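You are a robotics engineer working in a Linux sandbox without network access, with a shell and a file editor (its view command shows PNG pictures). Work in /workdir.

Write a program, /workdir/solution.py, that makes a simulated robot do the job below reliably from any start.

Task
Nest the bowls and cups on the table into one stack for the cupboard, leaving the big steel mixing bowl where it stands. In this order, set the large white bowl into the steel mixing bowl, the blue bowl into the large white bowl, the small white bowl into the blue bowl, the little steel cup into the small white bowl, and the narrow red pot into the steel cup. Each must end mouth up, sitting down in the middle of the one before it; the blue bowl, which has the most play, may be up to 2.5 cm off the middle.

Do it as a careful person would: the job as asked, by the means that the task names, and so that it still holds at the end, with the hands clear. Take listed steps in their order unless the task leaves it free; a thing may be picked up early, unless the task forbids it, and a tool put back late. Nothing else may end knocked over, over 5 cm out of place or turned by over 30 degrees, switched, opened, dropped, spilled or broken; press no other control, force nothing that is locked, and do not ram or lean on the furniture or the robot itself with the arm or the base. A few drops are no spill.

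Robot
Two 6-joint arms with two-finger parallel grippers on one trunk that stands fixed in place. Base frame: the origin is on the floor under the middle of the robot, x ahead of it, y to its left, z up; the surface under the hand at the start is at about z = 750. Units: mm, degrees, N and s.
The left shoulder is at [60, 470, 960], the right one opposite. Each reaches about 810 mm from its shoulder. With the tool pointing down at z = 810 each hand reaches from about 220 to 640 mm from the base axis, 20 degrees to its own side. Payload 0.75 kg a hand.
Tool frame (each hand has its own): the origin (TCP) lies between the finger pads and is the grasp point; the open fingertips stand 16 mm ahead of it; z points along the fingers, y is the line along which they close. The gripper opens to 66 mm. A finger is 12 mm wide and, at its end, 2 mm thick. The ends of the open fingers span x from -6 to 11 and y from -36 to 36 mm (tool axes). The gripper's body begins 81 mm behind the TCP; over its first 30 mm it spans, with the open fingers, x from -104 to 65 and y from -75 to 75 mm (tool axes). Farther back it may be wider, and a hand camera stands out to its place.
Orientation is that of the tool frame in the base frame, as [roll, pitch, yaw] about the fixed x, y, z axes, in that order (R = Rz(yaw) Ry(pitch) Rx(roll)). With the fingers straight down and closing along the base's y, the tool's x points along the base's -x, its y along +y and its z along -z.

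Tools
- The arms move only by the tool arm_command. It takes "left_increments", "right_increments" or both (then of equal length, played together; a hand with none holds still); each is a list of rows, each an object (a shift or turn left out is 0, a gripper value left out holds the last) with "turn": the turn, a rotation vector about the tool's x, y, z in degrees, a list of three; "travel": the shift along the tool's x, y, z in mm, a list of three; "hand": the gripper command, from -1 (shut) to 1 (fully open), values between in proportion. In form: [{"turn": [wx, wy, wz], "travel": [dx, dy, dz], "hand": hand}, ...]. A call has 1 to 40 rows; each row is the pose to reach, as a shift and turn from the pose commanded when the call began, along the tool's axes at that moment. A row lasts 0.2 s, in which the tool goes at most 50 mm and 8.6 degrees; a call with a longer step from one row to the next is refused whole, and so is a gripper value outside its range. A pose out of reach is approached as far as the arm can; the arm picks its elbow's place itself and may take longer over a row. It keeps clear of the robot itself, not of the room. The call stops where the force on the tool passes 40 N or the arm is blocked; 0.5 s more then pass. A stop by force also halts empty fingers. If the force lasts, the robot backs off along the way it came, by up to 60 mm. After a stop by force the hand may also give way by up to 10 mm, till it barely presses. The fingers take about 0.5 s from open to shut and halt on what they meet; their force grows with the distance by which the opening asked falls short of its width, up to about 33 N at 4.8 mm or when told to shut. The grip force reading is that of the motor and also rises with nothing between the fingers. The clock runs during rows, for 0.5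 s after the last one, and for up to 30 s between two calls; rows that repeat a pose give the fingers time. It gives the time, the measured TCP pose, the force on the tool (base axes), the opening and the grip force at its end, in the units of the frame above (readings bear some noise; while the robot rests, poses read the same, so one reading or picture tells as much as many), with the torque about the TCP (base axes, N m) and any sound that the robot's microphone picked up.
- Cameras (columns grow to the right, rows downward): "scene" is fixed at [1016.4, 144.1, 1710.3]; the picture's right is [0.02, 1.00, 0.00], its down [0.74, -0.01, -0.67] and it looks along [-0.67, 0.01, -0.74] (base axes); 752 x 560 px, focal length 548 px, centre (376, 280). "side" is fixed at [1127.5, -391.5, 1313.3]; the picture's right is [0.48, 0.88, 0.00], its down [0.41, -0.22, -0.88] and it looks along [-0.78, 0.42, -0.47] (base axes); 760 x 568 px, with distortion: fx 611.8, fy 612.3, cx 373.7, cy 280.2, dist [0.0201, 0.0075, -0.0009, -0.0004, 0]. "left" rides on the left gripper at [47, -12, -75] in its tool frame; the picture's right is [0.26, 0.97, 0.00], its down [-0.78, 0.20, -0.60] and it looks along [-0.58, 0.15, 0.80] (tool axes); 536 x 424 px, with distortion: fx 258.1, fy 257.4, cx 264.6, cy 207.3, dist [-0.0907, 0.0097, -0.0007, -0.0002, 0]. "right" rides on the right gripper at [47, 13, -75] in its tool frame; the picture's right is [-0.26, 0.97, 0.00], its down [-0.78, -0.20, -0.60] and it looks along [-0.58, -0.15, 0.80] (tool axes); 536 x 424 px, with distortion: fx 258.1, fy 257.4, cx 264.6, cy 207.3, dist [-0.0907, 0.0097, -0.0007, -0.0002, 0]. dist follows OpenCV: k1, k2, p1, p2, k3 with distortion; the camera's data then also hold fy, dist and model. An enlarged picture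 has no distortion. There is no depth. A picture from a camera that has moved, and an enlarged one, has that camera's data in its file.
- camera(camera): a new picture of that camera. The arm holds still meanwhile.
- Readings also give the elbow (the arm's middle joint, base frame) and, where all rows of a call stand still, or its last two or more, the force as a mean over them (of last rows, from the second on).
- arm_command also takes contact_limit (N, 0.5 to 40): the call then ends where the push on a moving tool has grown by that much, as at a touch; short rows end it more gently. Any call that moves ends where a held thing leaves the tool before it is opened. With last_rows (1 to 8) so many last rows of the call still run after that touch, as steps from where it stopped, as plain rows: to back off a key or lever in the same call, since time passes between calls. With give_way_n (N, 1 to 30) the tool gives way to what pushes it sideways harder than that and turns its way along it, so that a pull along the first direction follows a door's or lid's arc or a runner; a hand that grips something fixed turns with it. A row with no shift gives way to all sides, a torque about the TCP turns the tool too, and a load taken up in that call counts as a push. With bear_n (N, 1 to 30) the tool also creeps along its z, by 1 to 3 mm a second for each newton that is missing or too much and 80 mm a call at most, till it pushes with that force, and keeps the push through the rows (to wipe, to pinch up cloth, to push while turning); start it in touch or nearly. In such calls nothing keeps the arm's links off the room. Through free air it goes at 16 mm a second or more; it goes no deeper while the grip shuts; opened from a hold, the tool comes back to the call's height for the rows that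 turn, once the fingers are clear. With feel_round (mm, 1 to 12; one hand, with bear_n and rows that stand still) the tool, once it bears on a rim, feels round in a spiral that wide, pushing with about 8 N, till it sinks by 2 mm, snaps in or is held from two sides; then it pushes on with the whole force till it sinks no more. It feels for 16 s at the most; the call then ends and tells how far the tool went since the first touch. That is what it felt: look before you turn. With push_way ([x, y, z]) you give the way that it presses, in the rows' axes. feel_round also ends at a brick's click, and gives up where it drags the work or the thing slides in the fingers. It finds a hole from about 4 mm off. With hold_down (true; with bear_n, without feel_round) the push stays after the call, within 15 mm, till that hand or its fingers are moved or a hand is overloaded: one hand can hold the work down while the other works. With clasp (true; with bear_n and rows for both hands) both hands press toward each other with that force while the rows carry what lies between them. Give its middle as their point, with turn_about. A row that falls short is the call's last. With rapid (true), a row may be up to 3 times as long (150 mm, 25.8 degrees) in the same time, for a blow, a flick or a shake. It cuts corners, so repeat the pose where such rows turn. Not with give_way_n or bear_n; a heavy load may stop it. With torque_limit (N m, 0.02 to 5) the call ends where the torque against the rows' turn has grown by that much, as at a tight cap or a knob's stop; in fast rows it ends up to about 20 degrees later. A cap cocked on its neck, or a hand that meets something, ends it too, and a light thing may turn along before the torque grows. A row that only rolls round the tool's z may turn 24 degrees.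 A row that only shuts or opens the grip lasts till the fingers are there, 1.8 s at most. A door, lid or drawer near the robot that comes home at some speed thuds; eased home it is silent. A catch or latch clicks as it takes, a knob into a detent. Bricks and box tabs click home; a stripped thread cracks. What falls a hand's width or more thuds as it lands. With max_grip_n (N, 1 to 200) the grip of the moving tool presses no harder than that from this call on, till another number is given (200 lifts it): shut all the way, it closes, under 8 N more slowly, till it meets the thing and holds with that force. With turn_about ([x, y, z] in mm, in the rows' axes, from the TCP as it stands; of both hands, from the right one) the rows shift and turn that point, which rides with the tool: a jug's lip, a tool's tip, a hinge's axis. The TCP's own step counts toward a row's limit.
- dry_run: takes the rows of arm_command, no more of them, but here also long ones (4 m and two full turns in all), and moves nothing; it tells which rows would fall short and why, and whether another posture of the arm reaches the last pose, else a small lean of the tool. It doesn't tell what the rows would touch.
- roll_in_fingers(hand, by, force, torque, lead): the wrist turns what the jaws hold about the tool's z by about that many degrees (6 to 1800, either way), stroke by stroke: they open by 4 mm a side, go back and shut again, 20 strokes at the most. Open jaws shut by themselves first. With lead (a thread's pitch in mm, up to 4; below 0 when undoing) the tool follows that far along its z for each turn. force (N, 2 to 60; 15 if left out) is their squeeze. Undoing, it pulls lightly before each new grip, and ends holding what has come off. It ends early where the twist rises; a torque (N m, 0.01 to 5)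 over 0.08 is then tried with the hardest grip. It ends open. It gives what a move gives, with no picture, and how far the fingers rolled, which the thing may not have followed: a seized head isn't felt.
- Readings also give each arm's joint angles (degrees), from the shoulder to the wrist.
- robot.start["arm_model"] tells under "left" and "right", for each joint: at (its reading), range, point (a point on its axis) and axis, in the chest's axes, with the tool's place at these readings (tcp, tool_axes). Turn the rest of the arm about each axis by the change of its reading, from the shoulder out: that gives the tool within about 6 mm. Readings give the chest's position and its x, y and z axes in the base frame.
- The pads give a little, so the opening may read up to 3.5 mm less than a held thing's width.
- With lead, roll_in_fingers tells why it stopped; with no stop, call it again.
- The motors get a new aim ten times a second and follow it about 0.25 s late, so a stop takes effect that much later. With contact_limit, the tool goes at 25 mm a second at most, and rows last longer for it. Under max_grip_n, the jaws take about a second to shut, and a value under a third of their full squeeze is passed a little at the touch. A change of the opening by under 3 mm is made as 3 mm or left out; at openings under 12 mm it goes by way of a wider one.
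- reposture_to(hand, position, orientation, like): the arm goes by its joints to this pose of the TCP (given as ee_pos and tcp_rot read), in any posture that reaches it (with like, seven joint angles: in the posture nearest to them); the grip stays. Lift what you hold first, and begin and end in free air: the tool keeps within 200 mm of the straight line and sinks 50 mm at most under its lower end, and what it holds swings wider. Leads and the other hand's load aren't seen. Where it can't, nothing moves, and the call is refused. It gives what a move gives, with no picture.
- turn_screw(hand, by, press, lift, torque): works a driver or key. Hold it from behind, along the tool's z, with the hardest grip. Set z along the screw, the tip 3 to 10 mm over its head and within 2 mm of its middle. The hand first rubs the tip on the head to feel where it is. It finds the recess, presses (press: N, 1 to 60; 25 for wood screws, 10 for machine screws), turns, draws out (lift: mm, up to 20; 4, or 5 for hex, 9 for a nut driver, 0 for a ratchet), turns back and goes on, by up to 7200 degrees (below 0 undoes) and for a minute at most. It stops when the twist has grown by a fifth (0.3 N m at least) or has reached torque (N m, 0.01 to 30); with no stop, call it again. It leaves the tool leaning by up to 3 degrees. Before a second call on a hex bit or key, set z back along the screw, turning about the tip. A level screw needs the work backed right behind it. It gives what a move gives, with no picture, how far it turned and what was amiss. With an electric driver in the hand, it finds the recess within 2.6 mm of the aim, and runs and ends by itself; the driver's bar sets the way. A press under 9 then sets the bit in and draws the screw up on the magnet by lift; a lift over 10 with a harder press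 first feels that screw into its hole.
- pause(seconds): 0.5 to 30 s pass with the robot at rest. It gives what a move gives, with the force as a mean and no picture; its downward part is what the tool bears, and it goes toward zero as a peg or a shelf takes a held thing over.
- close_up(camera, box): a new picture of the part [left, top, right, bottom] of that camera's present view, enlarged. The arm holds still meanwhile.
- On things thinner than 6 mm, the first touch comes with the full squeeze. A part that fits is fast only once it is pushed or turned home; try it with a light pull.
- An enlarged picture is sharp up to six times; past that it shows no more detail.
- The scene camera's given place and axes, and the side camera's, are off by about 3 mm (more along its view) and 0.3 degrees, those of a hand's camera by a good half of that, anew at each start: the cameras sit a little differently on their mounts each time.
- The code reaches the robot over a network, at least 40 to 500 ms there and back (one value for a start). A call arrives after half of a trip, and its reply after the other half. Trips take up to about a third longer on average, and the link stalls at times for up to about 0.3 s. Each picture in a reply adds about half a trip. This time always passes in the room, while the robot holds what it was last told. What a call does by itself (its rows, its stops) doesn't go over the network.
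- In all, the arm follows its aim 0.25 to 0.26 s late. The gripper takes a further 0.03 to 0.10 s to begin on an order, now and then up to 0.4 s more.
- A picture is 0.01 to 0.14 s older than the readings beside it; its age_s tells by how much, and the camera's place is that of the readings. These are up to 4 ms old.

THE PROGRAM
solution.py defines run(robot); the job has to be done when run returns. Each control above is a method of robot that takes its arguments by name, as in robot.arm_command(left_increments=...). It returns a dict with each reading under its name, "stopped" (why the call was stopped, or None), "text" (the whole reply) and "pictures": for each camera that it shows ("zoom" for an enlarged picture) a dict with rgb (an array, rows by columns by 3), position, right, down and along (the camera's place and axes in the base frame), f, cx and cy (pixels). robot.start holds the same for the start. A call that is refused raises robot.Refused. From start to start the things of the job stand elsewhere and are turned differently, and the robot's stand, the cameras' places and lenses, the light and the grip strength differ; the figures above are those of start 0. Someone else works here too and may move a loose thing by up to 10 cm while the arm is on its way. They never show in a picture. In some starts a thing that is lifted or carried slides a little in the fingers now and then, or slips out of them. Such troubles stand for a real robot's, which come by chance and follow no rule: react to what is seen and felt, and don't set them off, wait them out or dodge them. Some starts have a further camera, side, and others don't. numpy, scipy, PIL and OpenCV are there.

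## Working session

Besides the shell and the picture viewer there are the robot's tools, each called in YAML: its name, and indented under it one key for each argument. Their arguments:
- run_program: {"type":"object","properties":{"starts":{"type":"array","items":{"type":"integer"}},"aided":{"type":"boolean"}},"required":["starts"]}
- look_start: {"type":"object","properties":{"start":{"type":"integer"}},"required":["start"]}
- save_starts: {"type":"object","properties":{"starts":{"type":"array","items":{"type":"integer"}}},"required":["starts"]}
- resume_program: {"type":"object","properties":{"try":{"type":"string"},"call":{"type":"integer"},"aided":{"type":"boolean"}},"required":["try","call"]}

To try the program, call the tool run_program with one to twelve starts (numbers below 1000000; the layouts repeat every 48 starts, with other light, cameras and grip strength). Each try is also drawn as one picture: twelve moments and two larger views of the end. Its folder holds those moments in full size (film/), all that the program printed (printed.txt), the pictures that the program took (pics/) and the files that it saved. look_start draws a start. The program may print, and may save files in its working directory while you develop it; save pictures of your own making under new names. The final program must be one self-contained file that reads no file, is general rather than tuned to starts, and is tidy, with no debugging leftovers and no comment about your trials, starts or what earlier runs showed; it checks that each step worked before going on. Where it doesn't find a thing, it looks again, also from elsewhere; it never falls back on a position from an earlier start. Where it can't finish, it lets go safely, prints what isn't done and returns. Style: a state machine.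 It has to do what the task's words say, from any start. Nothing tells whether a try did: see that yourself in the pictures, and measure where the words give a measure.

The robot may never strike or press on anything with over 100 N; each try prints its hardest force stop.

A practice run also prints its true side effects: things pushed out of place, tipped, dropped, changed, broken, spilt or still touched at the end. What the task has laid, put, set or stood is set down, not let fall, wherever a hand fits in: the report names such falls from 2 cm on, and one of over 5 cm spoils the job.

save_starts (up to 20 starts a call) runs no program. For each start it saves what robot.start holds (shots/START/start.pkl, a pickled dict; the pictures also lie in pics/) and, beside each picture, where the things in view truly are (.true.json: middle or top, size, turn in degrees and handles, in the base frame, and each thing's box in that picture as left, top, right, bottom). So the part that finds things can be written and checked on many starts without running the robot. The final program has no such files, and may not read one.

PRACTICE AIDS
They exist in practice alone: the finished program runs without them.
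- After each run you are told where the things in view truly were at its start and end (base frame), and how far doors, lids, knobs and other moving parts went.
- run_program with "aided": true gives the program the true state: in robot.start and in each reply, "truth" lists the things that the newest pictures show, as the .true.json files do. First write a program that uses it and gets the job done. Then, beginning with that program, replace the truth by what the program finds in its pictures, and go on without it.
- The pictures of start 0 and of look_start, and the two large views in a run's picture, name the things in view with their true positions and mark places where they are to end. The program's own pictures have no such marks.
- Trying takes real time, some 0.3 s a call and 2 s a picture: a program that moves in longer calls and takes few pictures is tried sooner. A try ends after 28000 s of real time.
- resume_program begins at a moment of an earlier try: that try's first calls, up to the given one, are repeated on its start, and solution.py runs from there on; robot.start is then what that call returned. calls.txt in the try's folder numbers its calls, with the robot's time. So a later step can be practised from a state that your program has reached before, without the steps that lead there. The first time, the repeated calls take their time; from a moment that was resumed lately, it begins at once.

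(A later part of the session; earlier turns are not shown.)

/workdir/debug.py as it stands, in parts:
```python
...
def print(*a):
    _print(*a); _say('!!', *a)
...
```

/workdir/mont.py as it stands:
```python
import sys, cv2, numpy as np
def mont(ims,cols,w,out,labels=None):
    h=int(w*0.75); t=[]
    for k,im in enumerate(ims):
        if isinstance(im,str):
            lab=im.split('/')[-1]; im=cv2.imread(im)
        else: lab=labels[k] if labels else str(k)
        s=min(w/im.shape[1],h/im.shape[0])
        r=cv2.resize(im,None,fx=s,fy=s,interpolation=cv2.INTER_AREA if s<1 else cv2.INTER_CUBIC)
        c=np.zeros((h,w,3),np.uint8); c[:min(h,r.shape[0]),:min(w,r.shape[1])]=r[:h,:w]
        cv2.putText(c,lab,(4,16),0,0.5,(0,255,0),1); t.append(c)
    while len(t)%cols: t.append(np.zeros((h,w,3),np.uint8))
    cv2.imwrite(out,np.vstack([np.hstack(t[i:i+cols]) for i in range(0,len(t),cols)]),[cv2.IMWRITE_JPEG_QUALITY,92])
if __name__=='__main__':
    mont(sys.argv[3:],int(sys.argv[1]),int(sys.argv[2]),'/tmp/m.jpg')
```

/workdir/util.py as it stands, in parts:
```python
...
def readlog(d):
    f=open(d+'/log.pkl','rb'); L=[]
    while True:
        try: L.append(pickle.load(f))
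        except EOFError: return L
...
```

```bash
cd /workdir && ls runs/009_start9 | head -20 && cat runs/009_start9/dbg.txt | cut -c1-220 | head -150
```

```text
calls.txt
dbg.txt
film
film.png
log.pkl
pics
printed.txt
solution.py
v003_prepare.jpg
v007_prepare.jpg
v011_approach.jpg
v013_approach.jpg
v015_approach.jpg
v017_grip.jpg
v019_lift.jpg
v021_lift.jpg
v023_lower.jpg
v027_lower.jpg
v030_lower.jpg
v033_lower.jpg
== prepare large white bowl call 0 t=0.0
 2 go l [340. 209. 1061.] [44. 15. 72. -2. 108. -7.] miss [-0. -1.4 0.5 -0. -0.1 -0.1]
 3 look l corr [1.6 2.2 4.1 1.8 0.2 -0.9] 0:0.1/0.40 1:0.3/1.00 3:1.0/1.00 4:0.4/0.93 0.2s
 4 go l [286. 554. 1089.] [-20. -25. 110. 0. 90. -90.] miss [-1.1 0.1 1.3 0. -0.3 0. ]
 6 go r [340. -210. 1059.] [44. 15. 72. -2. 108. -7.] miss [0.2 0.4 -1. -0.1 0.1 0. ]
 7 look r corr [9.4 -3.3 1. -2.9 -2.4 -0.4] 0:0.1/0.33 1:0.4/0.00 2:0.3/1.00 5:0.3/0.98 4:0.3/0.35 0.6s
 8 go r [289. -558. 1087.] [-20. -25. 110. -0. 90. -90.] miss [-0.5 0.9 1.9 -0.1 -0.2 -0.2]
== survey large white bowl call 8 t=20.2
== choose large white bowl call 8 t=20.2
 pinch left 0 [-0.9 0.3 0. ]
== approach large white bowl call 9 t=20.2
 10 go l [419. 294. 970.] [26. 2. 106. -0. 59. -82.] miss [-1.4 1.1 -1. 0.3 0.3 0.1]
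 11 look l corr [3.3 0.5 -1.3 0.1 0.1 -0.1] 0:0.4/0.90 1:0.6/0.99 2:0.1/0.80 5:1.0/0.79 0.3s
 12 go l [422. 292. 899.] [27. 8. 114. 0. 45. -82.] miss [0.5 -0.7 1.7 -0.3 -0.2 0. ]
 13 look l corr [0.1 -0.3 -0.2 -0. 0.1 -0.1] 0:0.4/0.94 1:0.3/1.00 5:1.0/0.64 0.2s
 14 go l [430. 290. 850.] [27. 14. 115. -1. 37. -81.] miss [-0.2 -0.2 0.1 -0. -0.1 -0. ]
 15 look l corr [-0.2 0. 0.6 0. -0.2 0.1] 0:0.1/1.00 1:0.2/0.97 4:0.3/0.39 0.4s
== grip large white bowl call 15 t=30.2
 17 look l corr [0. 0. 0. 0. 0. 0.] 3:0.2/0.44 4:0.4/0.53 1:0.1/1.00 0.5s
 held [1.5 97.9 5.5] [0.1 11.9] gap 6.0 mid [521.6 256.3 808.4] ax [-0.3 -0.1] err [1.6 -3.7 0.4] T.tilt 0
== lift large white bowl call 17 t=32.1
 18 go l [434. 288. 875.] [26. 12. 113. -0. 41. -82.] miss [3.5 -1.4 3.6 -0.4 -0.7 0.3]
 19 look l corr [0. 0. 0. 0. 0. 0.] 3:0.1/0.67 4:0.2/0.00 1:0.1/1.00 0.1s
 held [3.1 98. 10.1] [0.2 14.5] gap 5.8 mid [524.2 257.2 829.2] ax [1.7 -0.5] err [1.2 -3.8 1.2] T.tilt 2 [2. 0.]
 20 go l [430. 288. 1005.] [27. 0. 102. -1. 61. -82.] miss [0.7 0.4 1.7 0.1 -0.6 -0.6]
 21 look l corr [0.3 -0.2 0. -0.1 -0. 0. ] 3:0.2/1.00 1:0.1/1.00 0.1s
 held [3.3 98.1 10.3] [0.5 14.7] gap 5.8 mid [522.1 255.3 963.9] ax [-0.4 0.1] err [1.1 -3.7 0.9] T.tilt 0
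== carry large white bowl call 21 t=37.4
 22 go l [415. 69. 1004.] [49. 24. 68. 1. 71. -89.] miss [0.1 -1. 0.5 -0.2 0.1 -0.2]
== lower large white bowl call 22 t=40.7
 23 look l corr [0.4 3.4 -1.6 -0.4 -0.1 0.2] 0:0.1/0.71 3:0.4/1.00 1:0.1/1.00 0.1s
 held [3. 98.2 10.7] [1. 14.9] gap 5.8 mid [481.3 -0.6 960.4] ax [0.5 0.8] err [1.3 -0.6 0.4] T.tilt 0
 24 go l [417. 67. 902.] [49. 29. 81. -0. 53. -88.] miss [1.9 -3.1 1.9 -0.7 -0.5 0. ]
 25 go l [413. 71. 898.] [49. 29. 81. -0. 54. -88.] miss [-2.2 0.7 -1.8 0.4 0.4 0. ]
 26 go l [416. 69. 900.] [49. 29. 81. -0. 54. -88.] miss [0.6 -1.4 0.8 -0.1 -0.3 -0.1]
 27 look l corr [0. 0. 0. 0. 0. 0.] 0:0.1/1.00 3:0.1/0.71 1:0.1/1.00 0.1s
 held [2.4 98.2 11. ] [1.3 15. ] gap 5.8 mid [481.7 -4.4 858.4] ax [-0.1 0.3] err [0.7 -1.4 0.4] T.tilt 1 [0. -1.]
 28 go l [416. 71. 898.] [49. 29. 81. -0. 54. -88.] miss [-0.4 0. -1.9 -0.1 0.2 0.1]
 29 go l [416. 71. 900.] [49. 29. 81. -0. 54. -88.] miss [0. 0. 0.5 -0. 0.2 0.1]
 30 look l corr [0. 0. 0. 0. 0. 0.] 0:0.1/1.00 3:0.1/1.00 1:0.1/0.89 0.2s
 held [2. 98.2 11.2] [1.5 15. ] gap 5.8 mid [481.1 -2.3 857.2] ax [0.4 0.1] err [0.1 -2.3 0.2] T.tilt 1 [0. -1.]
 31 go l [417. 70. 871.] [49. 31. 84. -1. 49. -88.] miss [1.2 -1.1 2.1 -0.5 -0.4 -0. ]
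 32 go l [417. 70. 869.] [49. 31. 84. -1. 49. -88.] miss [1.3 -0.7 0.2 -0.2 -0.4 -0. ]
 33 look l corr [-0.4 -0.3 1.6 0.1 -0.3 0.2] 4:0.3/0.81 1:0.1/1.00 0.2s
 held [1.9 98.2 11.2] [1.5 15. ] gap 5.8 mid [483. -2.9 828.7] ax [-0.8 0. ] err [-0. -2.9 1.7] T.tilt 2 [0. -1.]
 34 go l [416. 72. 868.] [49. 31. 84. -1. 49. -88.] miss [-0.2 1.5 -1.5 0.4 0. -0.1]
 35 go l [416. 72. 867.] [49. 31. 84. -0. 49. -89.] miss [-0.6 0.8 -1.7 0.1 0.4 0. ]
 36 look l corr [0.4 -0.2 0.3 0. -0.1 0.1] 4:0.3/0.79 1:0.1/1.00 0.1s
 held [2.7 98.3 10.7] [0.5 14.7] gap 5.8 mid [482.6 0.4 825. ] ax [-0.7 -0.6] err [2.6 -1.6 3. ] T.tilt 1 [0. -1.]
 37 go l [415. 71. 868.] [49. 31. 83. 1. 49. -89.] miss [0.1 1. -1.4 0.2 -0.1 -0.1]
 38 look l corr [0.8 0.4 0.5 0. -0.1 0. ] 4:0.3/0.88 1:0.1/1.00 0.2s
 held [2.9 98.7 9.4] [0.8 14.1] gap 5.8 mid [482.4 -0.8 826.6] ax [-0.3 0.4] err [3.4 -1.8 4.6] T.tilt 1 [1. -1.]
 39 go l [417. 68. 860.] [49. 33. 83. 1. 48. -89.] miss [1.9 -2.4 6.2 -0.7 -0.6 -0.3]
 40 go l [416. 68. 860.] [49. 32. 84. 1. 48. -89.] miss [1. -2.6 5.9 -0.8 -0.6 0.3]
 41 go l [416. 68. 859.] [49. 32. 84. 1. 48. -89.] miss [0.5 -2.4 5.2 -0.6 -0.6 0. ]
 42 go l [415. 68. 858.] [49. 33. 84. 1. 48. -90.] miss [0.2 -1.9 4.3 -0.7 -0.2 -0.4]
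 43 look l corr [0. 0.1 0.4 -0.1 -0.1 -0. ] 0:0.1/0.35 4:0.4/0.78 1:0.1/1.00 0.1s
 held [5.5 98.1 7.9] [1. 13.] gap 5.5 mid [482.9 -3.1 818.2] ax [-0.8 1.7] err [2.9 -1.1 3.2] T.tilt 1 [0. 1.]
 44 go l [418. 66. 858.] [49. 34. 81. 0. 50. -90.] miss [3.6 -2.3 4. -0.5 -0.6 -0.4]
 45 go l [417. 66. 858.] [49. 34. 81. 0. 50. -89.] miss [2.8 -2.6 3.9 -0.3 -0.7 -0.3]
 46 go l [416. 67. 856.] [49. 34. 82. 1. 50. -89.] miss [1.6 -1.3 1.9 -0.3 -0.2 0.2]
 47 go l [413. 70. 853.] [49. 34. 82. 1. 50. -89.] miss [-0.6 1.2 -1. 0.1 0.3 0.3]
 48 look l corr [-0. 0.2 -0. -0. 0. 0. ] 0:0.1/0.00 4:0.3/0.72 1:0.1/0.71 0.2s
 held [5. 96.3 8.8] [3.2 12.2] gap 6.2 mid [478.4 -1.4 808.5] ax [1.3 1.9] err [-1.6 -2.4 -6.5] T.tilt 4 [-2. 4.]
 49 go l [413. 66. 855.] [51. 34. 81. -3. 52. -87.] miss [-3. -1.5 -2.1 0.2 0. -0.3]
 50 go l [415. 68. 861.] [50. 34. 80. -2. 53. -87.] miss [-0.2 0.4 3.9 -0.1 0.1 0.4]
 51 go l [416. 68. 858.] [50. 34. 80. -2. 52. -87.] miss [0.9 -0.2 0.7 -0.1 -0. 0.2]
 52 look l corr [-0.7 -0.1 0.4 -0.1 -0.2 -0. ] 0:0.1/0.80 4:0.4/0.74 1:0.1/1.00 0.2s
 held [5.5 97.8 7.2] [4.3 11.7] gap 5.8 mid [482.5 -3.9 814.9] ax [0.3 1.4] err [0.5 -3.9 2.9] T.tilt 0
== release large white bowl call 52 t=74.4
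 54 go l [408. 74. 901.] [50. 29. 80. -2. 58. -87.] miss [0.4 0.1 -3. 0.3 -0. -0.2]
 55 go l [408. 75. 945.] [50. 27. 76. -2. 64. -87.] miss [0.2 0.3 0. 0. -0.2 0.3]
 56 look l corr [5.3 -6. 1.6 1.5 1.5 -0.7] 0:0.2/0.91 2:0.1/1.00 3:0.2/1.00 0.2s
 57 go l [293. 549. 1092.] [-20. -26. 110. 0. 90. -91.] miss [-1.4 -1.4 1.5 -0. -0.5 -0.6]
 CHECKED mid [485.4 -5.4 814.4] ax [0.9 -0.8] err [5.4 -4.4 2.4] T.tilt 0
 STACK [([476.0, 5.0, 812.0], 0), ([480.0, -1.0, 812.0], 0)]
== choose blue bowl call 57 t=86.0
 pinch right 0 [-0.9 -0.3 0. ]
== approach blue bowl call 58 t=86.0
 59 go r [431. -279. 946.] [27. 6. 106. 2. 55. -83.] miss [-0.1 -0.4 1. 0.3 0. -0.1]
 60 look r corr [-0.7 2.8 -1. -0.4 -0. 0.7] 0:0.4/0.92 2:0.8/0.95 3:0.4/0.97 1:0.4/1.00 0.3s
 61 go r [432. -280. 851.] [27. 15. 114. 2. 38. -82.] miss [0.1 -1.9 -0.8 -0.1 -0.1 -0.5]
 62 look r corr [-0.7 -0.3 0.1 0.2 -0. 0.3] 0:0.1/0.67 2:0.7/0.99 3:0.4/0.93 4:0.5/0.27 1:0.2/1.00 0.5s
 63 go r [441. -274. 815.] [27. 21. 113. 1. 33. -82.] miss [0.5 0.9 0.2 -0.2 0.1 0.5]
 64 look r corr [-0.2 0.1 0.2 -0.1 0.2 0. ] 0:0.2/0.00 2:0.4/0.95 0.1s
== grip blue bowl call 64 t=97.3
 66 look r corr [0. 0. 0. 0. 0. 0.] 0:0.4/0.07 1:0.2/0.00 2:0.2/1.00 0.2s
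 held [11.7 -64.2 8.7] [2.8 -11.7] gap 5.0 mid [506.1 -259.1 787.4] ax [-0.1 -2.8] err [3.1 -2.1 0.4] T.tilt 3 [0. -5.]
== lift blue bowl call 66 t=99.0
 67 go r [444. -272. 838.] [28. 19. 110. -3. 39. -78.] miss [2.2 0.6 0.4 0.2 -0.3 0.1]
 68 look r corr [0. 0. 0. 0. 0. 0.] 0:0.3/0.01 1:0.2/0.00 2:0.2/1.00 0.2s
 held [9.6 -64.5 13. ] [2. -15.2] gap 4.8 mid [507. -259.3 804.3] ax [2.6 1.9] err [3. -1.3 -0.7] T.tilt 3 [2. 0.]
 69 go r [441. -275. 970.] [28. 5. 103. -1. 57. -81.] miss [-0.8 -0.3 1. 0.1 -0.2 0.2]
 70 look r corr [0. 0. 0. 0. 0. 0.] 2:0.2/0.98 0.1s
 held [9.8 -64.6 13.2] [1.9 -15.3] gap 4.8 mid [505.6 -261.3 938.9] ax [-0.1 0.2] err [3.6 -2.3 -1.1] T.tilt 0
== carry blue bowl call 70 t=104.1
 71 go r [435. -48. 969.] [48. 31. 64. 2. 69. -90.] miss [0.3 0.6 -0. 0.1 0. -0. ]
== lower blue bowl call 71 t=107.5
 72 look r corr [-1.5 -1.3 0.2 -0.1 0.2 0. ] 0:0.1/0.64 1:0.1/0.71 2:0.2/1.00 0.2s
 held [10.2 -64.9 13.5] [2.1 -15.4] gap 4.8 mid [485.3 -7. 938. ] ax [0.4 -0. ] err [5.3 -4. 1. ] T.tilt 0
 73 go r [434. -47. 876.] [49. 36. 74. 1. 54. -89.] miss [-0.3 1.9 0. -0.2 -0. -0.2]
 74 look r corr [0.5 -1.5 -0.7 -0.1 0.1 0. ] 0:0.1/1.00 1:0.1/1.00 2:0.2/1.00 0.1s
 held [10.1 -64.6 13.6] [1.7 -15.7] gap 4.8 mid [486.2 -6.4 844.4] ax [-0.2 0.7] err [6.2 -5.4 0.4] T.tilt 1 [0. 0.]
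 75 go r [435. -48. 849.] [48. 37. 77. 2. 49. -89.] miss [0.5 0.9 3.5 0.6 -0.3 0.1]
 76 go r [436. -48. 847.] [48. 38. 76. 2. 50. -89.] miss [1. 0.1 1.9 -0. 0.1 -0. ]
 77 go r [436. -48. 844.] [48. 38. 77. 2. 49. -89.] miss [1. 0.1 -0.8 0.1 -0.1 -0.1]
 78 look r corr [0. 0. 0. 0. 0. 0.] 0:0.1/0.66 4:0.2/0.01 1:0.1/0.00 2:0.2/1.00 0.2s
 held [10. -64.5 13.3] [1.7 -15.7] gap 4.8 mid [486.7 -6. 814.4] ax [-0.1 -0.1] err [5.7 -5. 0.4] T.tilt 0
 79 go r [436. -47. 835.] [48. 39. 77. 2. 47. -89.] miss [1.3 1.4 5.4 0.5 -0.5 0. ]
 80 go r [436. -47. 834.] [48. 39. 77. 2. 47. -89.] miss [1.1 1.7 4.5 0.5 -0.5 0. ]
 81 go r [435. -47. 833.] [49. 39. 77. 1. 47. -89.] miss [0.8 1.4 3.6 0.4 -0.5 -0.1]
 82 go r [435. -47. 832.] [48. 39. 77. 2. 47. -89.] miss [0.5 1.1 2.6 0.3 -0.4 0.4]
 83 look r corr [0. 0. 0. 0. 0. 0.] 0:0.1/0.00 4:0.2/0.01 2:0.2/1.00 0.2s
 held [11.4 -64.4 10.3] [2.2 -13. ] gap 4.8 mid [487.2 -4.4 805.6] ax [-1.7 -2.6] err [6.2 -4.4 0.6] T.tilt 3 [-2. -2.]
 84 go r [437. -46. 832.] [49. 41. 73. 1. 51. -89.] miss [2.6 1.6 2.5 0.5 -0.4 -0.2]
 85 go r [437. -46. 832.] [49. 41. 73. 1. 52. -89.] miss [2.1 1.3 2. 0.4 -0.3 -0.1]
 86 go r [435. -48. 830.] [49. 41. 74. 1. 52. -89.] miss [0.3 -0.2 0.5 -0.3 -0.1 0.1]
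 87 look r corr [0. 0. 0. 0. 0. 0.] 0:0.1/0.49 4:0.1/0.03 2:0.2/0.99 0.2s
 held [13.2 -64. 5.9] [2.5 -9.4] gap 5.5 mid [487.8 -6.4 804.3] ax [-2.3 -2.6] err [5.8 -4.4 0.3] T.tilt 4 [-5. -2.]
 88 go r [436. -45. 831.] [49. 43. 68. 1. 58. -89.] miss [2.3 0.4 1.7 0. -0.3 -0.1]
 89 go r [435. -47. 833.] [49. 43. 69. 1. 58. -89.] miss [1.4 -1.1 3.3 0.2 -0.5 -0.1]
 90 go r [434. -47. 832.] [49. 43. 69. 1. 58. -90.] miss [0.2 -1. 2. -0. -0. 0.4]
 91 go r [434. -47. 832.] [49. 43. 68. 1. 59. -89.] miss [0.3 -0.7 2.1 -0.2 0.1 0.2]
 92 look r corr [0. 0. 0. 0. 0. 0.] 0:0.2/0.24 4:0.2/0.04 2:0.1/0.99 0.2s
 held [14.6 -63.4 6.2] [2.9 -9.4] gap 5.0 mid [486.5 -7.7 801. ] ax [0.3 -0.1] err [5.5 -4.7 0. ] T.tilt 0
== release blue bowl call 92 t=132.5
 94 go r [427. -53. 851.] [49. 41. 68. 1. 63. -89.] miss [-0.1 -2.3 -6. -0.8 0.3 -0.3]
 95 go r [427. -52. 949.] [49. 36. 58. 1. 77. -90.] miss [-0.2 1.6 4.8 0.6 -0.3 0.1]
 96 look r corr [2.1 2.9 2.7 0.6 -0.3 0.1] 0:0.3/0.86 1:0.4/0.06 0.2s
 97 go r [289. -556. 1090.] [-20. -26. 110. -0. 90. -90.] miss [-0.6 0.5 2.8 -0.3 -0.6 0.2]
 CHECKED mid [477.6 -5.4 802.2] ax [1.3 -2.1] err [6.6 -0.4 1.2] T.tilt 0
 STACK [([468.0, 0.0, 812.0], 0), ([464.0, -9.0, 812.0], 0), ([471.0, -5.0, 801.0], 0)]
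== choose small white bowl call 97 t=143.8
 pinch left 0 [0. 1. 0.]
== approach small white bowl call 98 t=143.8
 99 go l [259. 248. 946.] [43. -15. 131. 12. 54. -141.] miss [1.3 -0.2 1.6 -0. -0.3 0.2]
 100 look l corr [0.7 1.3 -1.5 -0.3 -0.2 -0.5] 3:0.9/1.00 4:1.0/1.00 0.2s
 101 go l [258. 247. 851.] [43. -2. 140. 17. 33. -148.] miss [0.4 -0.5 1.1 -0.1 -0.1 0.1]
 102 look l corr [-0.6 1.5 -1. -0.2 -0.3 -0. ] 3:0.7/1.00 4:0.4/1.00 0.3s
 103 go l [257. 242. 820.] [45. 4. 140. 20. 27. -150.] miss [-1. 0.8 -0.4 0.1 0.2 0.2]
 104 look l corr [-0.3 0.4 -0.3 -0. -0.2 0.1] 3:0.6/1.00 4:0.1/1.00 0.3s
== grip small white bowl call 104 t=156.3
 106 look l corr [-0.2 0.2 -0.3 -0.1 0.1 -0.1] 4:0.2/1.00 3:0.5/1.00 0.2s
 held [2.2 59.2 13.4] [0.4 12.3] gap 5.5 mid [257.9 180.5 784.3] ax [0.4 0. ] err [4.9 -2.5 -0.7] T.tilt 0
== lift small white bowl call 106 t=158.1
 107 go l [259. 240. 839.] [45. 1. 139. 18. 30. -148.] miss [2.1 -0.8 0.1 -0.2 -0.4 0. ]
 108 look l corr [0.2 0.2 -0.3 -0. 0.1 0. ] 4:0.4/1.00 3:0.5/1.00 0.2s
 held [2.2 59.2 16. ] [0.5 14.6] gap 5.3 mid [260.6 180.5 802.3] ax [-0.3 -2.2] err [4.6 -2.5 -0.7] T.tilt 2 [0. -2.]
 109 go l [256. 243. 974.] [44. -18. 127. 13. 58. -140.] miss [-0.7 0.9 1.9 0.1 -0.3 0. ]
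 110 look l corr [0. 0. 0. 0. 0. 0.] 0:0.1/0.10 3:0.5/1.00 0.1s
```

```bash
cd /workdir && cat runs/009_start9/dbg.txt | cut -c1-200 | sed -n 150,330p | grep -v " go " ; python3 mont.py 3 536 runs/009_start9/v0{23,27,33,43,56,72,74,78,96}_*.jpg
```

```text
 110 look l corr [0. 0. 0. 0. 0. 0.] 0:0.1/0.10 3:0.5/1.00 0.1s
 held [2.2 59.2 16.1] [0.6 14.8] gap 5.3 mid [257.6 181.5 939. ] ax [-0.3 -0.3] err [4.6 -2.5 -1. ] T.tilt 1 [0. 0.]
== carry small white bowl call 110 t=163.2
== lower small white bowl call 111 t=166.8
 112 look l corr [-0.1 2.1 1.4 0.1 -0.3 0. ] 0:0.1/0.38 1:0.2/0.13 2:0.4/0.97 3:0.5/1.00 0.3s
 held [2.3 59.4 16.6] [0.6 14.8] gap 5.3 mid [475.3 -6.4 937.2] ax [-0.1 -0.1] err [6.3 -2.4 2.2] T.tilt 0
 114 look l corr [-1.6 -0.1 -0.3 -0. -0.3 1. ] 0:0.1/0.46 4:0.3/1.00 1:0.1/0.29 2:0.2/0.70 3:0.5/0.97 0.3s
 held [2.3 59.6 16.2] [1.2 14.7] gap 5.3 mid [477.5 -6.4 854.8] ax [0.1 0.6] err [6.5 -2.4 2.8] T.tilt 0
 116 look l corr [-0.1 0.4 -1.1 0.1 0.1 0. ] 4:0.3/0.60 1:0.1/0.52 2:0.2/0.85 3:0.5/1.00 0.5s
 held [2.3 59.5 16.9] [0.6 14.9] gap 5.3 mid [477.8 -6.2 822.7] ax [-0.5 -0.7] err [6.8 -2.2 0.7] T.tilt 1 [0. 0.]
 121 look l corr [0. 0. 0. 0. 0. 0.] 4:0.3/0.25 1:0.1/0.43 2:0.2/0.22 3:0.5/1.00 0.2s
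 held [2.4 59.6 16.3] [0.5 14.2] gap 5.3 mid [477.7 -7.7 812.1] ax [-0.7 0.6] err [6.7 -1.7 0.1] T.tilt 1 [0. 0.]
== release small white bowl call 121 t=178.4
 125 look l corr [3.8 -1.6 -1. -0.3 -0. 0.1] 0:0.3/0.76 1:0.4/0.17 2:0.6/0.23 0.2s
 CHECKED mid [481.4 -2.1 811.2] ax [-0.5 -0.3] err [10.4 -1.1 1.2] T.tilt 0
 STACK [([468.0, 0.0, 812.0], 0), ([464.0, -6.0, 812.0], 0), ([469.0, 1.0, 801.0], 0), ([471.0, -1.0, 810.0], 0)]
== choose steel cup call 126 t=189.4
 pinch right 18 [-0. -1. 0.]
== approach steel cup call 127 t=189.4
 129 look r corr [-3.3 -0.4 -4.1 -0.3 -0.4 0.2] 4:0.8/0.99 0.3s
 131 look r corr [-0.7 -0.6 0.2 -0.1 -0.7 -0. ] 4:0.7/1.00 0.2s
 133 look r corr [0.5 -0.5 0.2 -0.4 -0. -0. ] 4:0.6/0.95 0.3s
== grip steel cup call 133 t=202.4
 135 look r corr [0. 0. 0. 0. 0. 0.] 4:0.5/0.99 0.2s
 held [5.6 -36.6 -1.6] [18.4 -0.6] gap 4.8 mid [248.5 37.5 788.2] ax [0.3 -2.4] err [4.5 -0.5 -0.8] T.tilt 2 [0. -3.]
== lift steel cup call 135 t=204.3
 137 look r corr [0. 0. 0. 0. 0. 0.] 4:0.5/1.00 0.2s
 held [5.6 -36.7 -1.2] [18.3 -0.5] gap 4.8 mid [248.6 37.2 808.1] ax [-0.2 -0.5] err [4.6 -0.8 -0.9] T.tilt 1 [0. 0.]
 139 look r corr [0. 0. 0. 0. 0. 0.] 0:0.1/0.00 4:0.5/0.97 0.2s
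 held [5.6 -36.8 -1.1] [18.6 -0.8] gap 4.8 mid [249.2 35.8 941.1] ax [0.3 0.3] err [4.2 -1.2 -1.9] T.tilt 1 [0. 2.]
== carry steel cup call 139 t=209.4
== lower steel cup call 140 t=212.7
 141 look r corr [1.9 2.5 1.5 0.4 -1. 0.2] 0:0.3/0.50 1:0.3/0.07 2:0.4/0.09 3:0.3/1.00 4:0.5/0.98 0.3s
 held [5.7 -37.9 -0.2] [19.4 -1.3] gap 4.8 mid [480.4 0.3 937.8] ax [0.2 0. ] err [7.4 1.3 -1.2] T.tilt 2 [0. 2.]
 143 look r corr [2.4 -0.4 1.7 0.1 0.8 0.1] 0:0.2/0.56 1:0.3/0.03 2:0.3/0.07 3:0.3/1.00 4:0.5/0.96 0.3s
 held [5.7 -38.3 0.6] [20.2 -0.9] gap 4.8 mid [482.8 -3. 876.3] ax [1.5 -0.7] err [8.8 2. -0.7] T.tilt 2 [0. 2.]
 146 look r corr [1. -0.1 -0.7 0.3 0.3 0.2] 0:0.2/0.60 1:0.1/0.27 2:0.3/0.02 3:0.4/0.97 4:0.5/1.00 0.2s
 held [5.4 -38.3 1. ] [19. -0.3] gap 4.8 mid [482.3 -2.8 843.3] ax [-1.3 -0.1] err [10.3 2.2 -1.7] T.tilt 3 [-2. 3.]
 149 look r corr [-0. -0.2 0.1 0.1 0.1 0.1] 0:0.1/0.88 1:0.1/0.17 2:0.3/0.02 3:0.4/0.94 4:0.5/1.00 0.3s
 held [5.3 -38.4 1.5] [19. 0.1] gap 4.8 mid [480.7 -2.4 846. ] ax [0.1 -0.4] err [10.7 2.6 -2. ] T.tilt 3 [-2. 3.]
 152 look r corr [1.6 1.5 -0.2 -0.3 0.3 0.1] 0:0.1/0.39 1:0.1/0.18 2:0.3/0.06 3:0.4/1.00 4:0.5/1.00 0.3s
 held [5.3 -38.4 1.7] [18.5 0.5] gap 4.8 mid [482.8 0.8 830.9] ax [-0.6 -0.1] err [11.8 3.8 -3.1] T.tilt 3 [0. 3.]
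 156 look r corr [0.8 0.4 -0.3 -0.1 0.2 0.1] 0:0.1/0.47 1:0.1/0.22 2:0.3/0.07 3:0.4/1.00 4:0.5/1.00 0.2s
 held [5.2 -38.5 1.9] [18.3 0.8] gap 4.8 mid [482.1 -1.1 831.9] ax [-0.4 -0.3] err [13.1 4.9 -3.1] T.tilt 3 [-2. 3.]
== release steel cup call 156 t=230.2
 160 look r corr [-1. -0.4 -0.5 0.4 -0.5 -0. ] 0:0.3/0.94 1:0.4/0.08 2:0.4/0.12 3:0.6/1.00 0.2s
 CHECKED mid [480.7 1.3 830. ] ax [1.4 9.5] err [10.7 2.3 -2. ] T.tilt 11 [0. 12.]
 STACK [([468.0, 0.0, 812.0], 0), ([464.0, -6.0, 812.0], 0), ([469.0, 1.0, 801.0], 0), ([470.0, -3.0, 810.0], 0), ([470.0, -1.0, 832.0], 11)]
== choose red pot call 161 t=241.4
 pinch right 24 [-0.6 0.8 0. ]
== approach red pot call 162 t=241.4
 164 look r corr [-7.4 -6.8 -2.2 -0.2 0.1 -0.2] 5:0.7/0.98 0.2s
 166 look r corr [0.1 -0. 0. 0. 0.1 0. ] 5:0.4/1.00 0.4s
== choose red pot call 168 t=254.0
 pinch right 24 [-0.8 0.6 0. ]
== approach red pot call 169 t=254.0
 171 look r corr [-0.9 -0.8 1. 0.5 -0.1 -0.2] 0:0.1/0.50 5:0.7/1.00 1:0.1/0.11 3:0.1/0.92 0.3s
 173 look r corr [0.5 2.4 -0.2 -0.2 -0.2 -0.1] 5:0.7/0.92 0.2s
 175 look r corr [0.4 0.4 -0.1 0.1 0.1 0. ] 5:0.7/0.81 0.3s
== grip red pot call 175 t=263.6
 177 look r corr [0. 0. 0. 0. 0. 0.] 5:0.4/0.99 0.2s
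 held [3.2 -28.1 1.5] [24.4 -0.4] gap 5.3 mid [316.3 -286.9 793.2] ax [-1.5 0.1] err [5.3 -1.9 0.2] T.tilt 1
== lift red pot call 177 t=265.5
 179 look r corr [0. 0. 0. 0. 0. 0.] 5:0.4/0.99 0.1s
 held [3.2 -27.9 1.2] [23.8 -0.3] gap 5.0 mid [315.4 -285.6 815. ] ax [0.2 0.3] err [4.4 -1.6 -0. ] T.tilt 1
 181 look r corr [0. 0. 0. 0. 0. 0.] 0:0.1/0.00 1:0.1/0.00 3:0.1/0.00 5:0.4/0.98 0.2s
 held [3.3 -27.8 0.8] [23.8 -0.7] gap 5.0 mid [314.5 -286.9 945.5] ax [0.3 -0.3] err [4.5 -1.9 -0.5] T.tilt 0
== carry red pot call 181 t=270.5
== lower red pot call 182 t=278.0
 183 look r corr [3.3 0.1 2.1 0.1 0.4 -0.2] 0:0.4/0.76 1:0.4/0.05 2:0.3/0.16 3:0.3/1.00 4:0.2/0.94 5:0.4/1.00 0.2s
 held [3.4 -27.8 0.5] [23.8 -1.2] gap 5.0 mid [485.4 7.4 945.8] ax [0.3 0.6] err [10.4 -1.6 3.8] T.tilt 2
 188 look r corr [0.2 0.9 0.2 -0.3 0.2 -0.1] 0:0.4/0.83 1:0.5/0.07 2:0.3/0.19 3:0.3/1.00 4:0.2/0.95 5:0.4/1.00 0.2s
 held [3.5 -27.7 0.2] [24. -1.3] gap 5.0 mid [481.4 8.7 926.8] ax [0.2 0.3] err [10.4 -1.3 4.8] T.tilt 1
 191 look r corr [-3.9 -3.8 -1.7 1. -1. -0. ] 0:0.1/0.86 1:0.3/0.10 2:0.3/0.12 3:0.4/0.21 4:0.3/1.00 5:0.4/1.00 0.3s
 held [3.2 -27.7 0.3] [23.7 -2.5] gap 5.0 mid [480.3 2.7 853.3] ax [-1.7 0. ] err [7.3 -4.3 3.3] T.tilt 1
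 195 look r corr [0.4 1.6 0. -0.5 0.1 -0.1] 0:0.2/1.00 1:0.3/0.17 2:0.3/0.12 3:0.4/0.25 4:0.2/0.78 5:0.4/1.00 0.2s
 held [3.2 -27.7 0. ] [23.8 -2.8] gap 5.0 mid [481.8 8.8 856.4] ax [0.1 0.7] err [7.8 -3.2 3.4] T.tilt 2
 200 look r corr [-0.7 0.6 0.2 -0.3 -0. -0.1] 0:0.1/0.43 1:0.3/0.11 2:0.3/0.08 3:0.4/0.13 4:0.2/0.96 5:0.4/1.00 0.2s
 held [3.4 -27.5 -0.5] [23.7 -2.5] gap 5.0 mid [483. 10.2 847. ] ax [-0.7 -0.7] err [8. -2.8 4. ] T.tilt 2
 205 look r corr [-0.6 1.6 0. -0.1 0. -0. ] 0:0.1/0.08 1:0.3/0.11 2:0.3/0.08 3:0.4/0.06 4:0.2/1.00 5:0.4/1.00 0.3s
 held [4.8 -26.9 -2.2] [24.8 0.3] gap 5.0 mid [482.9 10.7 846.6] ax [1. -2.7] err [5.9 -2.3 3.6] T.tilt 5
 210 look r corr [-1.1 1.9 0. 0. -0. 0. ] 0:0.2/0.13 1:0.3/0.07 2:0.2/0.04 3:0.4/0.06 4:0.2/0.95 5:0.4/1.00 0.3s
 held [7.6 -25.5 -5.7] [25.9 6.4] gap 5.5 mid [483.4 11.6 846. ] ax [2. -6.3] err [5.4 -1.4 4. ] T.tilt 11
== release red pot call 210 t=311.9
 214 look r corr [3.7 -2.3 -1.2 -0. 0.1 -0. ] 0:0.3/1.00 1:0.4/0.10 2:0.3/0.03 3:0.5/0.22 4:0.5/0.71 0.2s
 CHECKED mid [483.5 8.4 849.8] ax [1.7 -7.5] err [10.5 -4.6 6.8] T.tilt 9
 STACK [([469.0, 1.0, 812.0], 0), ([467.0, -1.0, 812.0], 0), ([473.0, 12.0, 801.0], 0), ([475.0, 14.0, 810.0], 0), ([474.0, 13.0, 832.0], 11), ([473.0, 13.0, 843.0], 9)]
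```

View /tmp/m.jpg

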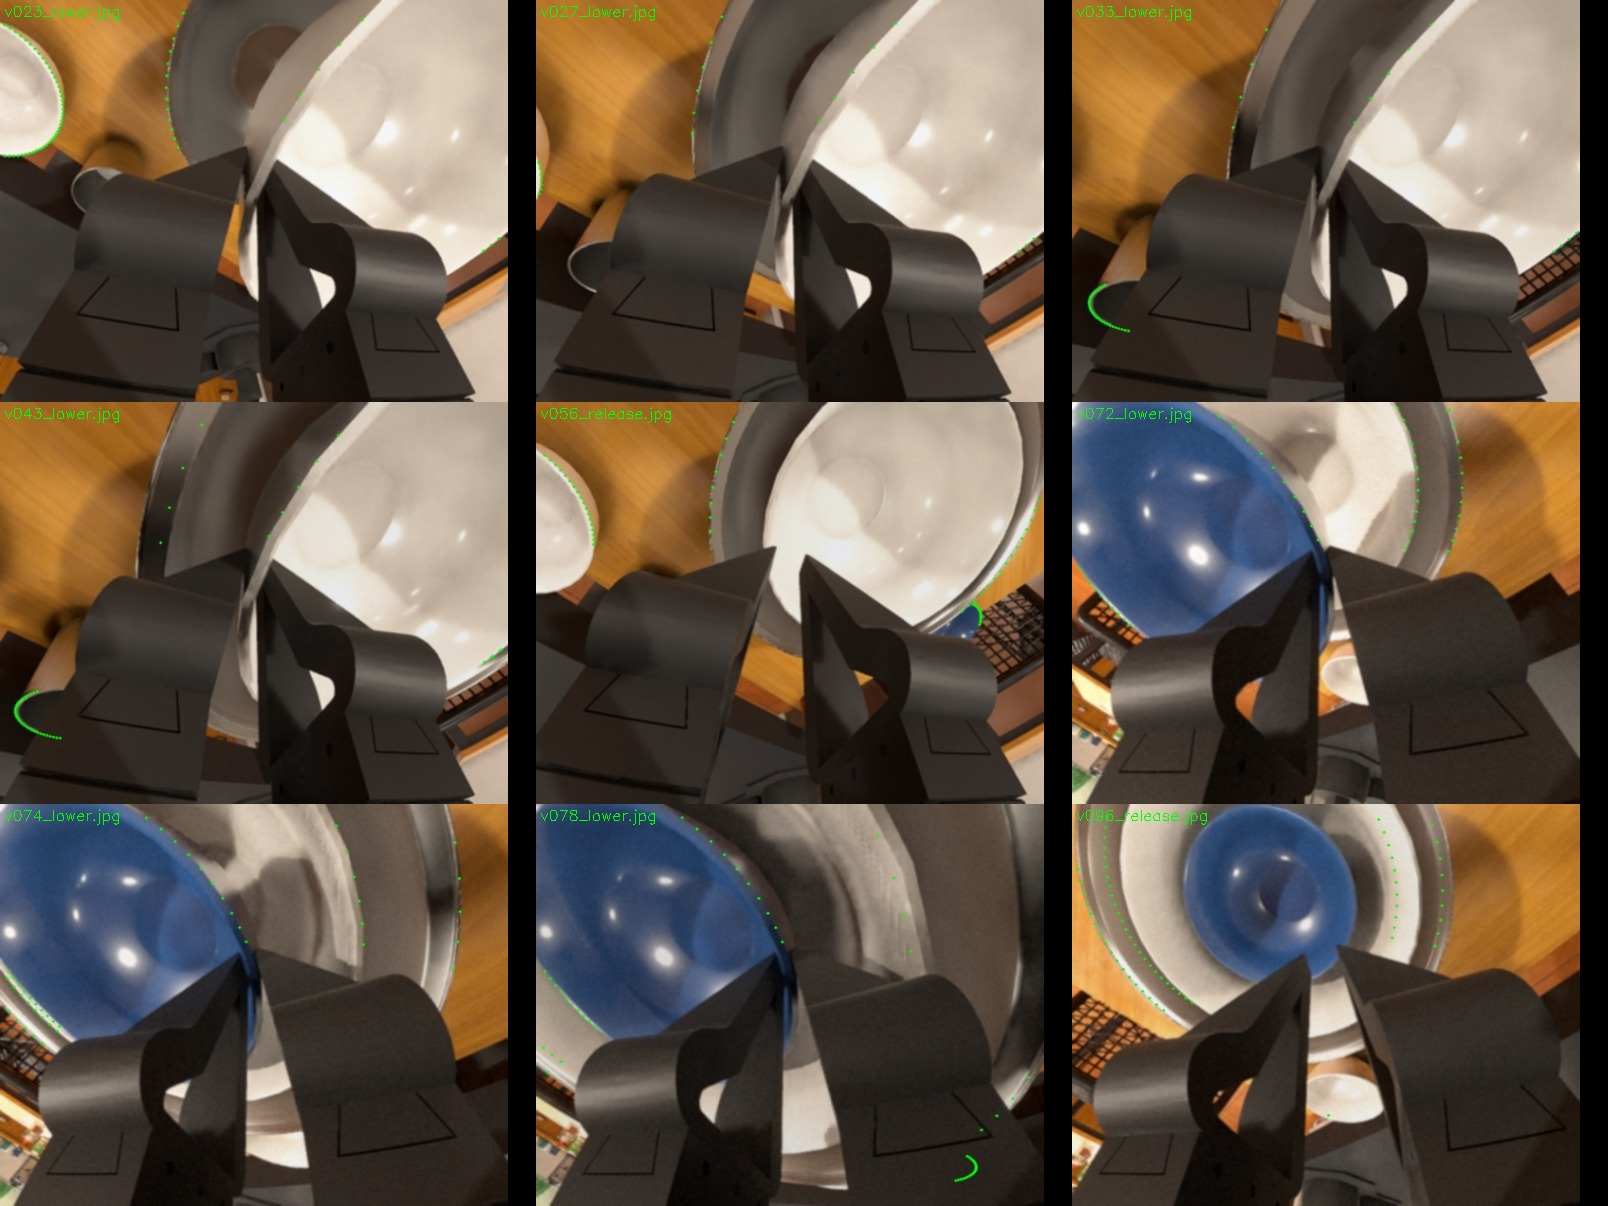

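```bash
cd /workdir && cat util.py dev.py && cat > t_truth.py <<'E'
import sys, numpy as np
from util import readlog
N=['steel mixing bowl','mixing bowl','serving bowl','fruit bowl','cereal bowl','dosing cup','spoon pot']
L=[r for r in readlog(sys.argv[1]) if r[0]!='state']
a,b=int(sys.argv[2]),int(sys.argv[3])
for i,(n,tag,k,o) in enumerate(L):
    if a<=i<=b and o.get('truth'):
        s=''
        for t in o['truth']:
            if t['name'] in N:
                p=t.get('centre',t.get('top'))
                if len(sys.argv)>4 and abs(p[0]-float(sys.argv[4]))>60: continue
                s+=f" {t['name'][:4]}{'' if 'centre' in t else '_f'}({p[0]:.0f},{p[1]:.0f},{p[2]:.0f})"+(f"t{t['tilt']}" if t.get('tilt') else '')+(f"y{t['turn']:.0f}" if 'turn' in t and 'centre' in t else '')
        print(i,n[:6],tag[:5],s)
E
python3 t_truth.py runs/009_start9 22 97 480 | grep camera
```

```text
import pickle, json, numpy as np, glob, os
NAMES=['steel mixing bowl','serving bowl','fruit bowl','cereal bowl','dosing cup','spoon pot']
def load(i):
    s=pickle.load(open(f'shots/{i}/start.pkl','rb'))
    T={}
    for f in glob.glob(f'shots/{i}/pics/*.true.json'):
        for t in json.load(open(f))['things']:
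            if 'centre' in t: T[t['name']]=t
    return s,T
import cv2
def loadpic(path):
    p=json.load(open(path[:-4]+'.json'))
    for k in ('position','right','down','along','dist'):
        if k in p: p[k]=np.array(p[k],float)
    p['rgb']=cv2.imread(path)[:,:,::-1].copy()
    return p
def proj(p,X):
    d=np.asarray(X,float)-p['position']
    z=d@p['along']; x=d@p['right']/z; y=d@p['down']/z
    if 'dist' in p:
        k1,k2,p1,p2,k3=p['dist']; r2=x*x+y*y; k=1+k1*r2+k2*r2*r2
        x,y=x*k+2*p1*x*y+p2*(r2+2*x*x),y*k+p1*(r2+2*y*y)+2*p2*x*y
    return np.stack([p['cx']+p['f']*x,p['cy']+p.get('fy',p['f'])*y],-1)
def readlog(d):
    f=open(d+'/log.pkl','rb'); L=[]
    while True:
        try: L.append(pickle.load(f))
        except EOFError: return L
from scipy.spatial.transform import Rotation as Rot
def camtool(o,p,h):
    R=Rot.from_euler('xyz',o[h+'_tcp_rot'],degrees=True).as_matrix()
    q=dict(p); q['position']=R.T@(p['position']-o[h+'_ee_pos'])
    for k in ('right','down','along'): q[k]=R.T@p[k]
    return q
import glob
from util import *
from mont import mont
import types,sys
_m=types.ModuleType('sol'); sys.modules['sol']=_m
exec(compile(''.join(open(f).read() for f in sorted(glob.glob('/workdir/src/*.py'))),'sol','exec'),_m.__dict__)
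globals().update({k:v for k,v in _m.__dict__.items() if not k.startswith('__')})
np.set_printoptions(precision=2,suppress=True,linewidth=200)
def true_rims(T): return [Rim(v,np.r_[T[n]['centre'][:2],T[n]['foot_top_z'][0]+v.height],UP) for v,n in zip(STACK,NAMES)]
def draw(view,rims,obst=(),col=(0,255,0),im=None,s=2):
    if im is None:
        im=cv2.resize(view.rgb[:,:,::-1].clip(0,255).astype(np.uint8),None,fx=s,fy=s,interpolation=cv2.INTER_CUBIC)
    for r in rims:
        for e in contours(view,r,list(rims)+list(obst)):
            if e.worth<1: continue
            for u in (e.pixels+0.5)*s-0.5: cv2.circle(im,(int(u[0]*16),int(u[1]*16)),24,col,-1,cv2.LINE_AA,4)
    return im
23 camera lower  serv(480,0,960) mixi_f(480,0,754) frui(500,-250,786) serv_f(480,0,913) frui_f(500,-250,761) stee(480,0,812)
27 camera lower  serv(481,-3,858)t1 mixi_f(480,0,754) frui(500,-250,786) serv_f(481,-2,811) frui_f(500,-250,761) stee(480,0,812)
30 camera lower  serv(481,0,857)t1 mixi_f(480,0,754) frui(500,-250,786) serv_f(481,1,810) frui_f(500,-250,761) stee(480,0,812)
33 camera lower  serv(483,0,827)t2 mixi_f(480,0,754) frui(500,-250,786) serv_f(483,1,780) frui_f(500,-250,761) stee(480,0,812)
36 camera lower  serv(480,2,822)t1 mixi_f(480,0,754) frui(500,-250,786) serv_f(480,3,775) frui_f(500,-250,761) stee(480,0,812)
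38 camera lower  serv(479,1,822)t1 mixi_f(480,0,754) frui(500,-250,786) serv_f(478,2,775) frui_f(500,-250,761) stee(480,0,812)
43 camera lower  serv(480,-2,815)t1 mixi_f(480,1,756) frui(500,-250,786) serv_f(480,-3,768) frui_f(500,-250,761) stee(478,2,814)t2
48 camera lower  serv(480,1,815)t4 mixi_f(481,2,757) frui(500,-250,786) serv_f(482,-2,768) frui_f(500,-250,761) stee(478,5,815)t4
52 camera lower  serv(482,0,812) mixi_f(477,5,754) frui(500,-250,786) serv_f(482,0,765) frui_f(500,-250,761) stee(477,5,813)
56 camera relea  serv(480,-1,812) mixi_f(476,5,754) frui(500,-250,786) serv_f(480,-1,765) frui_f(500,-250,761) stee(476,5,812)
58 camera choos  serv(480,-1,812) mixi_f(476,5,754) frui(500,-250,786) serv_f(480,-1,765) frui_f(500,-250,761)
60 camera appro  serv(480,-1,812) mixi_f(476,5,754) frui(500,-250,786) serv_f(480,-1,765) frui_f(500,-250,761) stee(476,5,812)
62 camera appro  serv(480,-1,812) mixi_f(476,5,754) frui(500,-250,786) serv_f(480,-1,765) frui_f(500,-250,761) stee(476,5,812)
64 camera appro  serv(480,-1,812) mixi_f(476,5,754) frui(500,-250,786) serv_f(480,-1,765) frui_f(500,-250,761) stee(476,5,812)
66 camera grip  serv(480,-1,812) mixi_f(476,5,754) frui(503,-257,787)t3 serv_f(480,-1,765) frui_f(503,-255,763) stee(476,5,812)
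68 camera lift  serv(480,-1,812) mixi_f(476,5,754) frui(504,-258,805)t3 serv_f(480,-1,765) frui_f(503,-258,780) stee(476,5,812)
70 camera lift  serv(480,-1,812) mixi_f(476,5,754) frui(502,-259,940) serv_f(480,-1,765) frui_f(502,-259,915) stee(476,5,812)
72 camera lower  serv(480,-1,812) mixi_f(476,5,754) frui(480,-3,937) serv_f(480,-1,765) frui_f(480,-3,912) stee(476,5,812)
74 camera lower  serv(480,-1,812) mixi_f(476,5,754) frui(480,-1,844)t1 serv_f(480,-1,765) frui_f(480,-1,820) stee(476,5,812)
78 camera lower  serv(477,0,814)t2 mixi_f(476,5,754) frui(481,-1,814) serv_f(478,1,767) frui_f(481,-1,789) stee(476,5,812)
83 camera lower  serv(474,-2,815)t5 mixi_f(475,5,754) frui(481,0,805)t3 serv_f(478,0,769) frui_f(482,1,781) stee(475,5,813)
87 camera lower  serv(475,-4,815)t4 mixi_f(475,5,754) frui(482,-2,804)t4 serv_f(478,-2,768) frui_f(484,-1,779) stee(475,5,813)
92 camera lower  serv(475,-5,812) mixi_f(475,5,754) frui(481,-3,801) serv_f(475,-5,765) frui_f(481,-3,776) stee(475,5,813)
96 camera relea  serv(464,-9,812) mixi_f(468,0,754) frui(471,-5,801) serv_f(464,-9,765) frui_f(471,-5,776) stee(468,0,812)
```

```bash
cd /workdir && python3 mont.py 3 536 runs/009_start9/v{114,125,135,141,152,160,183,191,214}_*.jpg
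```

```text
(no output)
```

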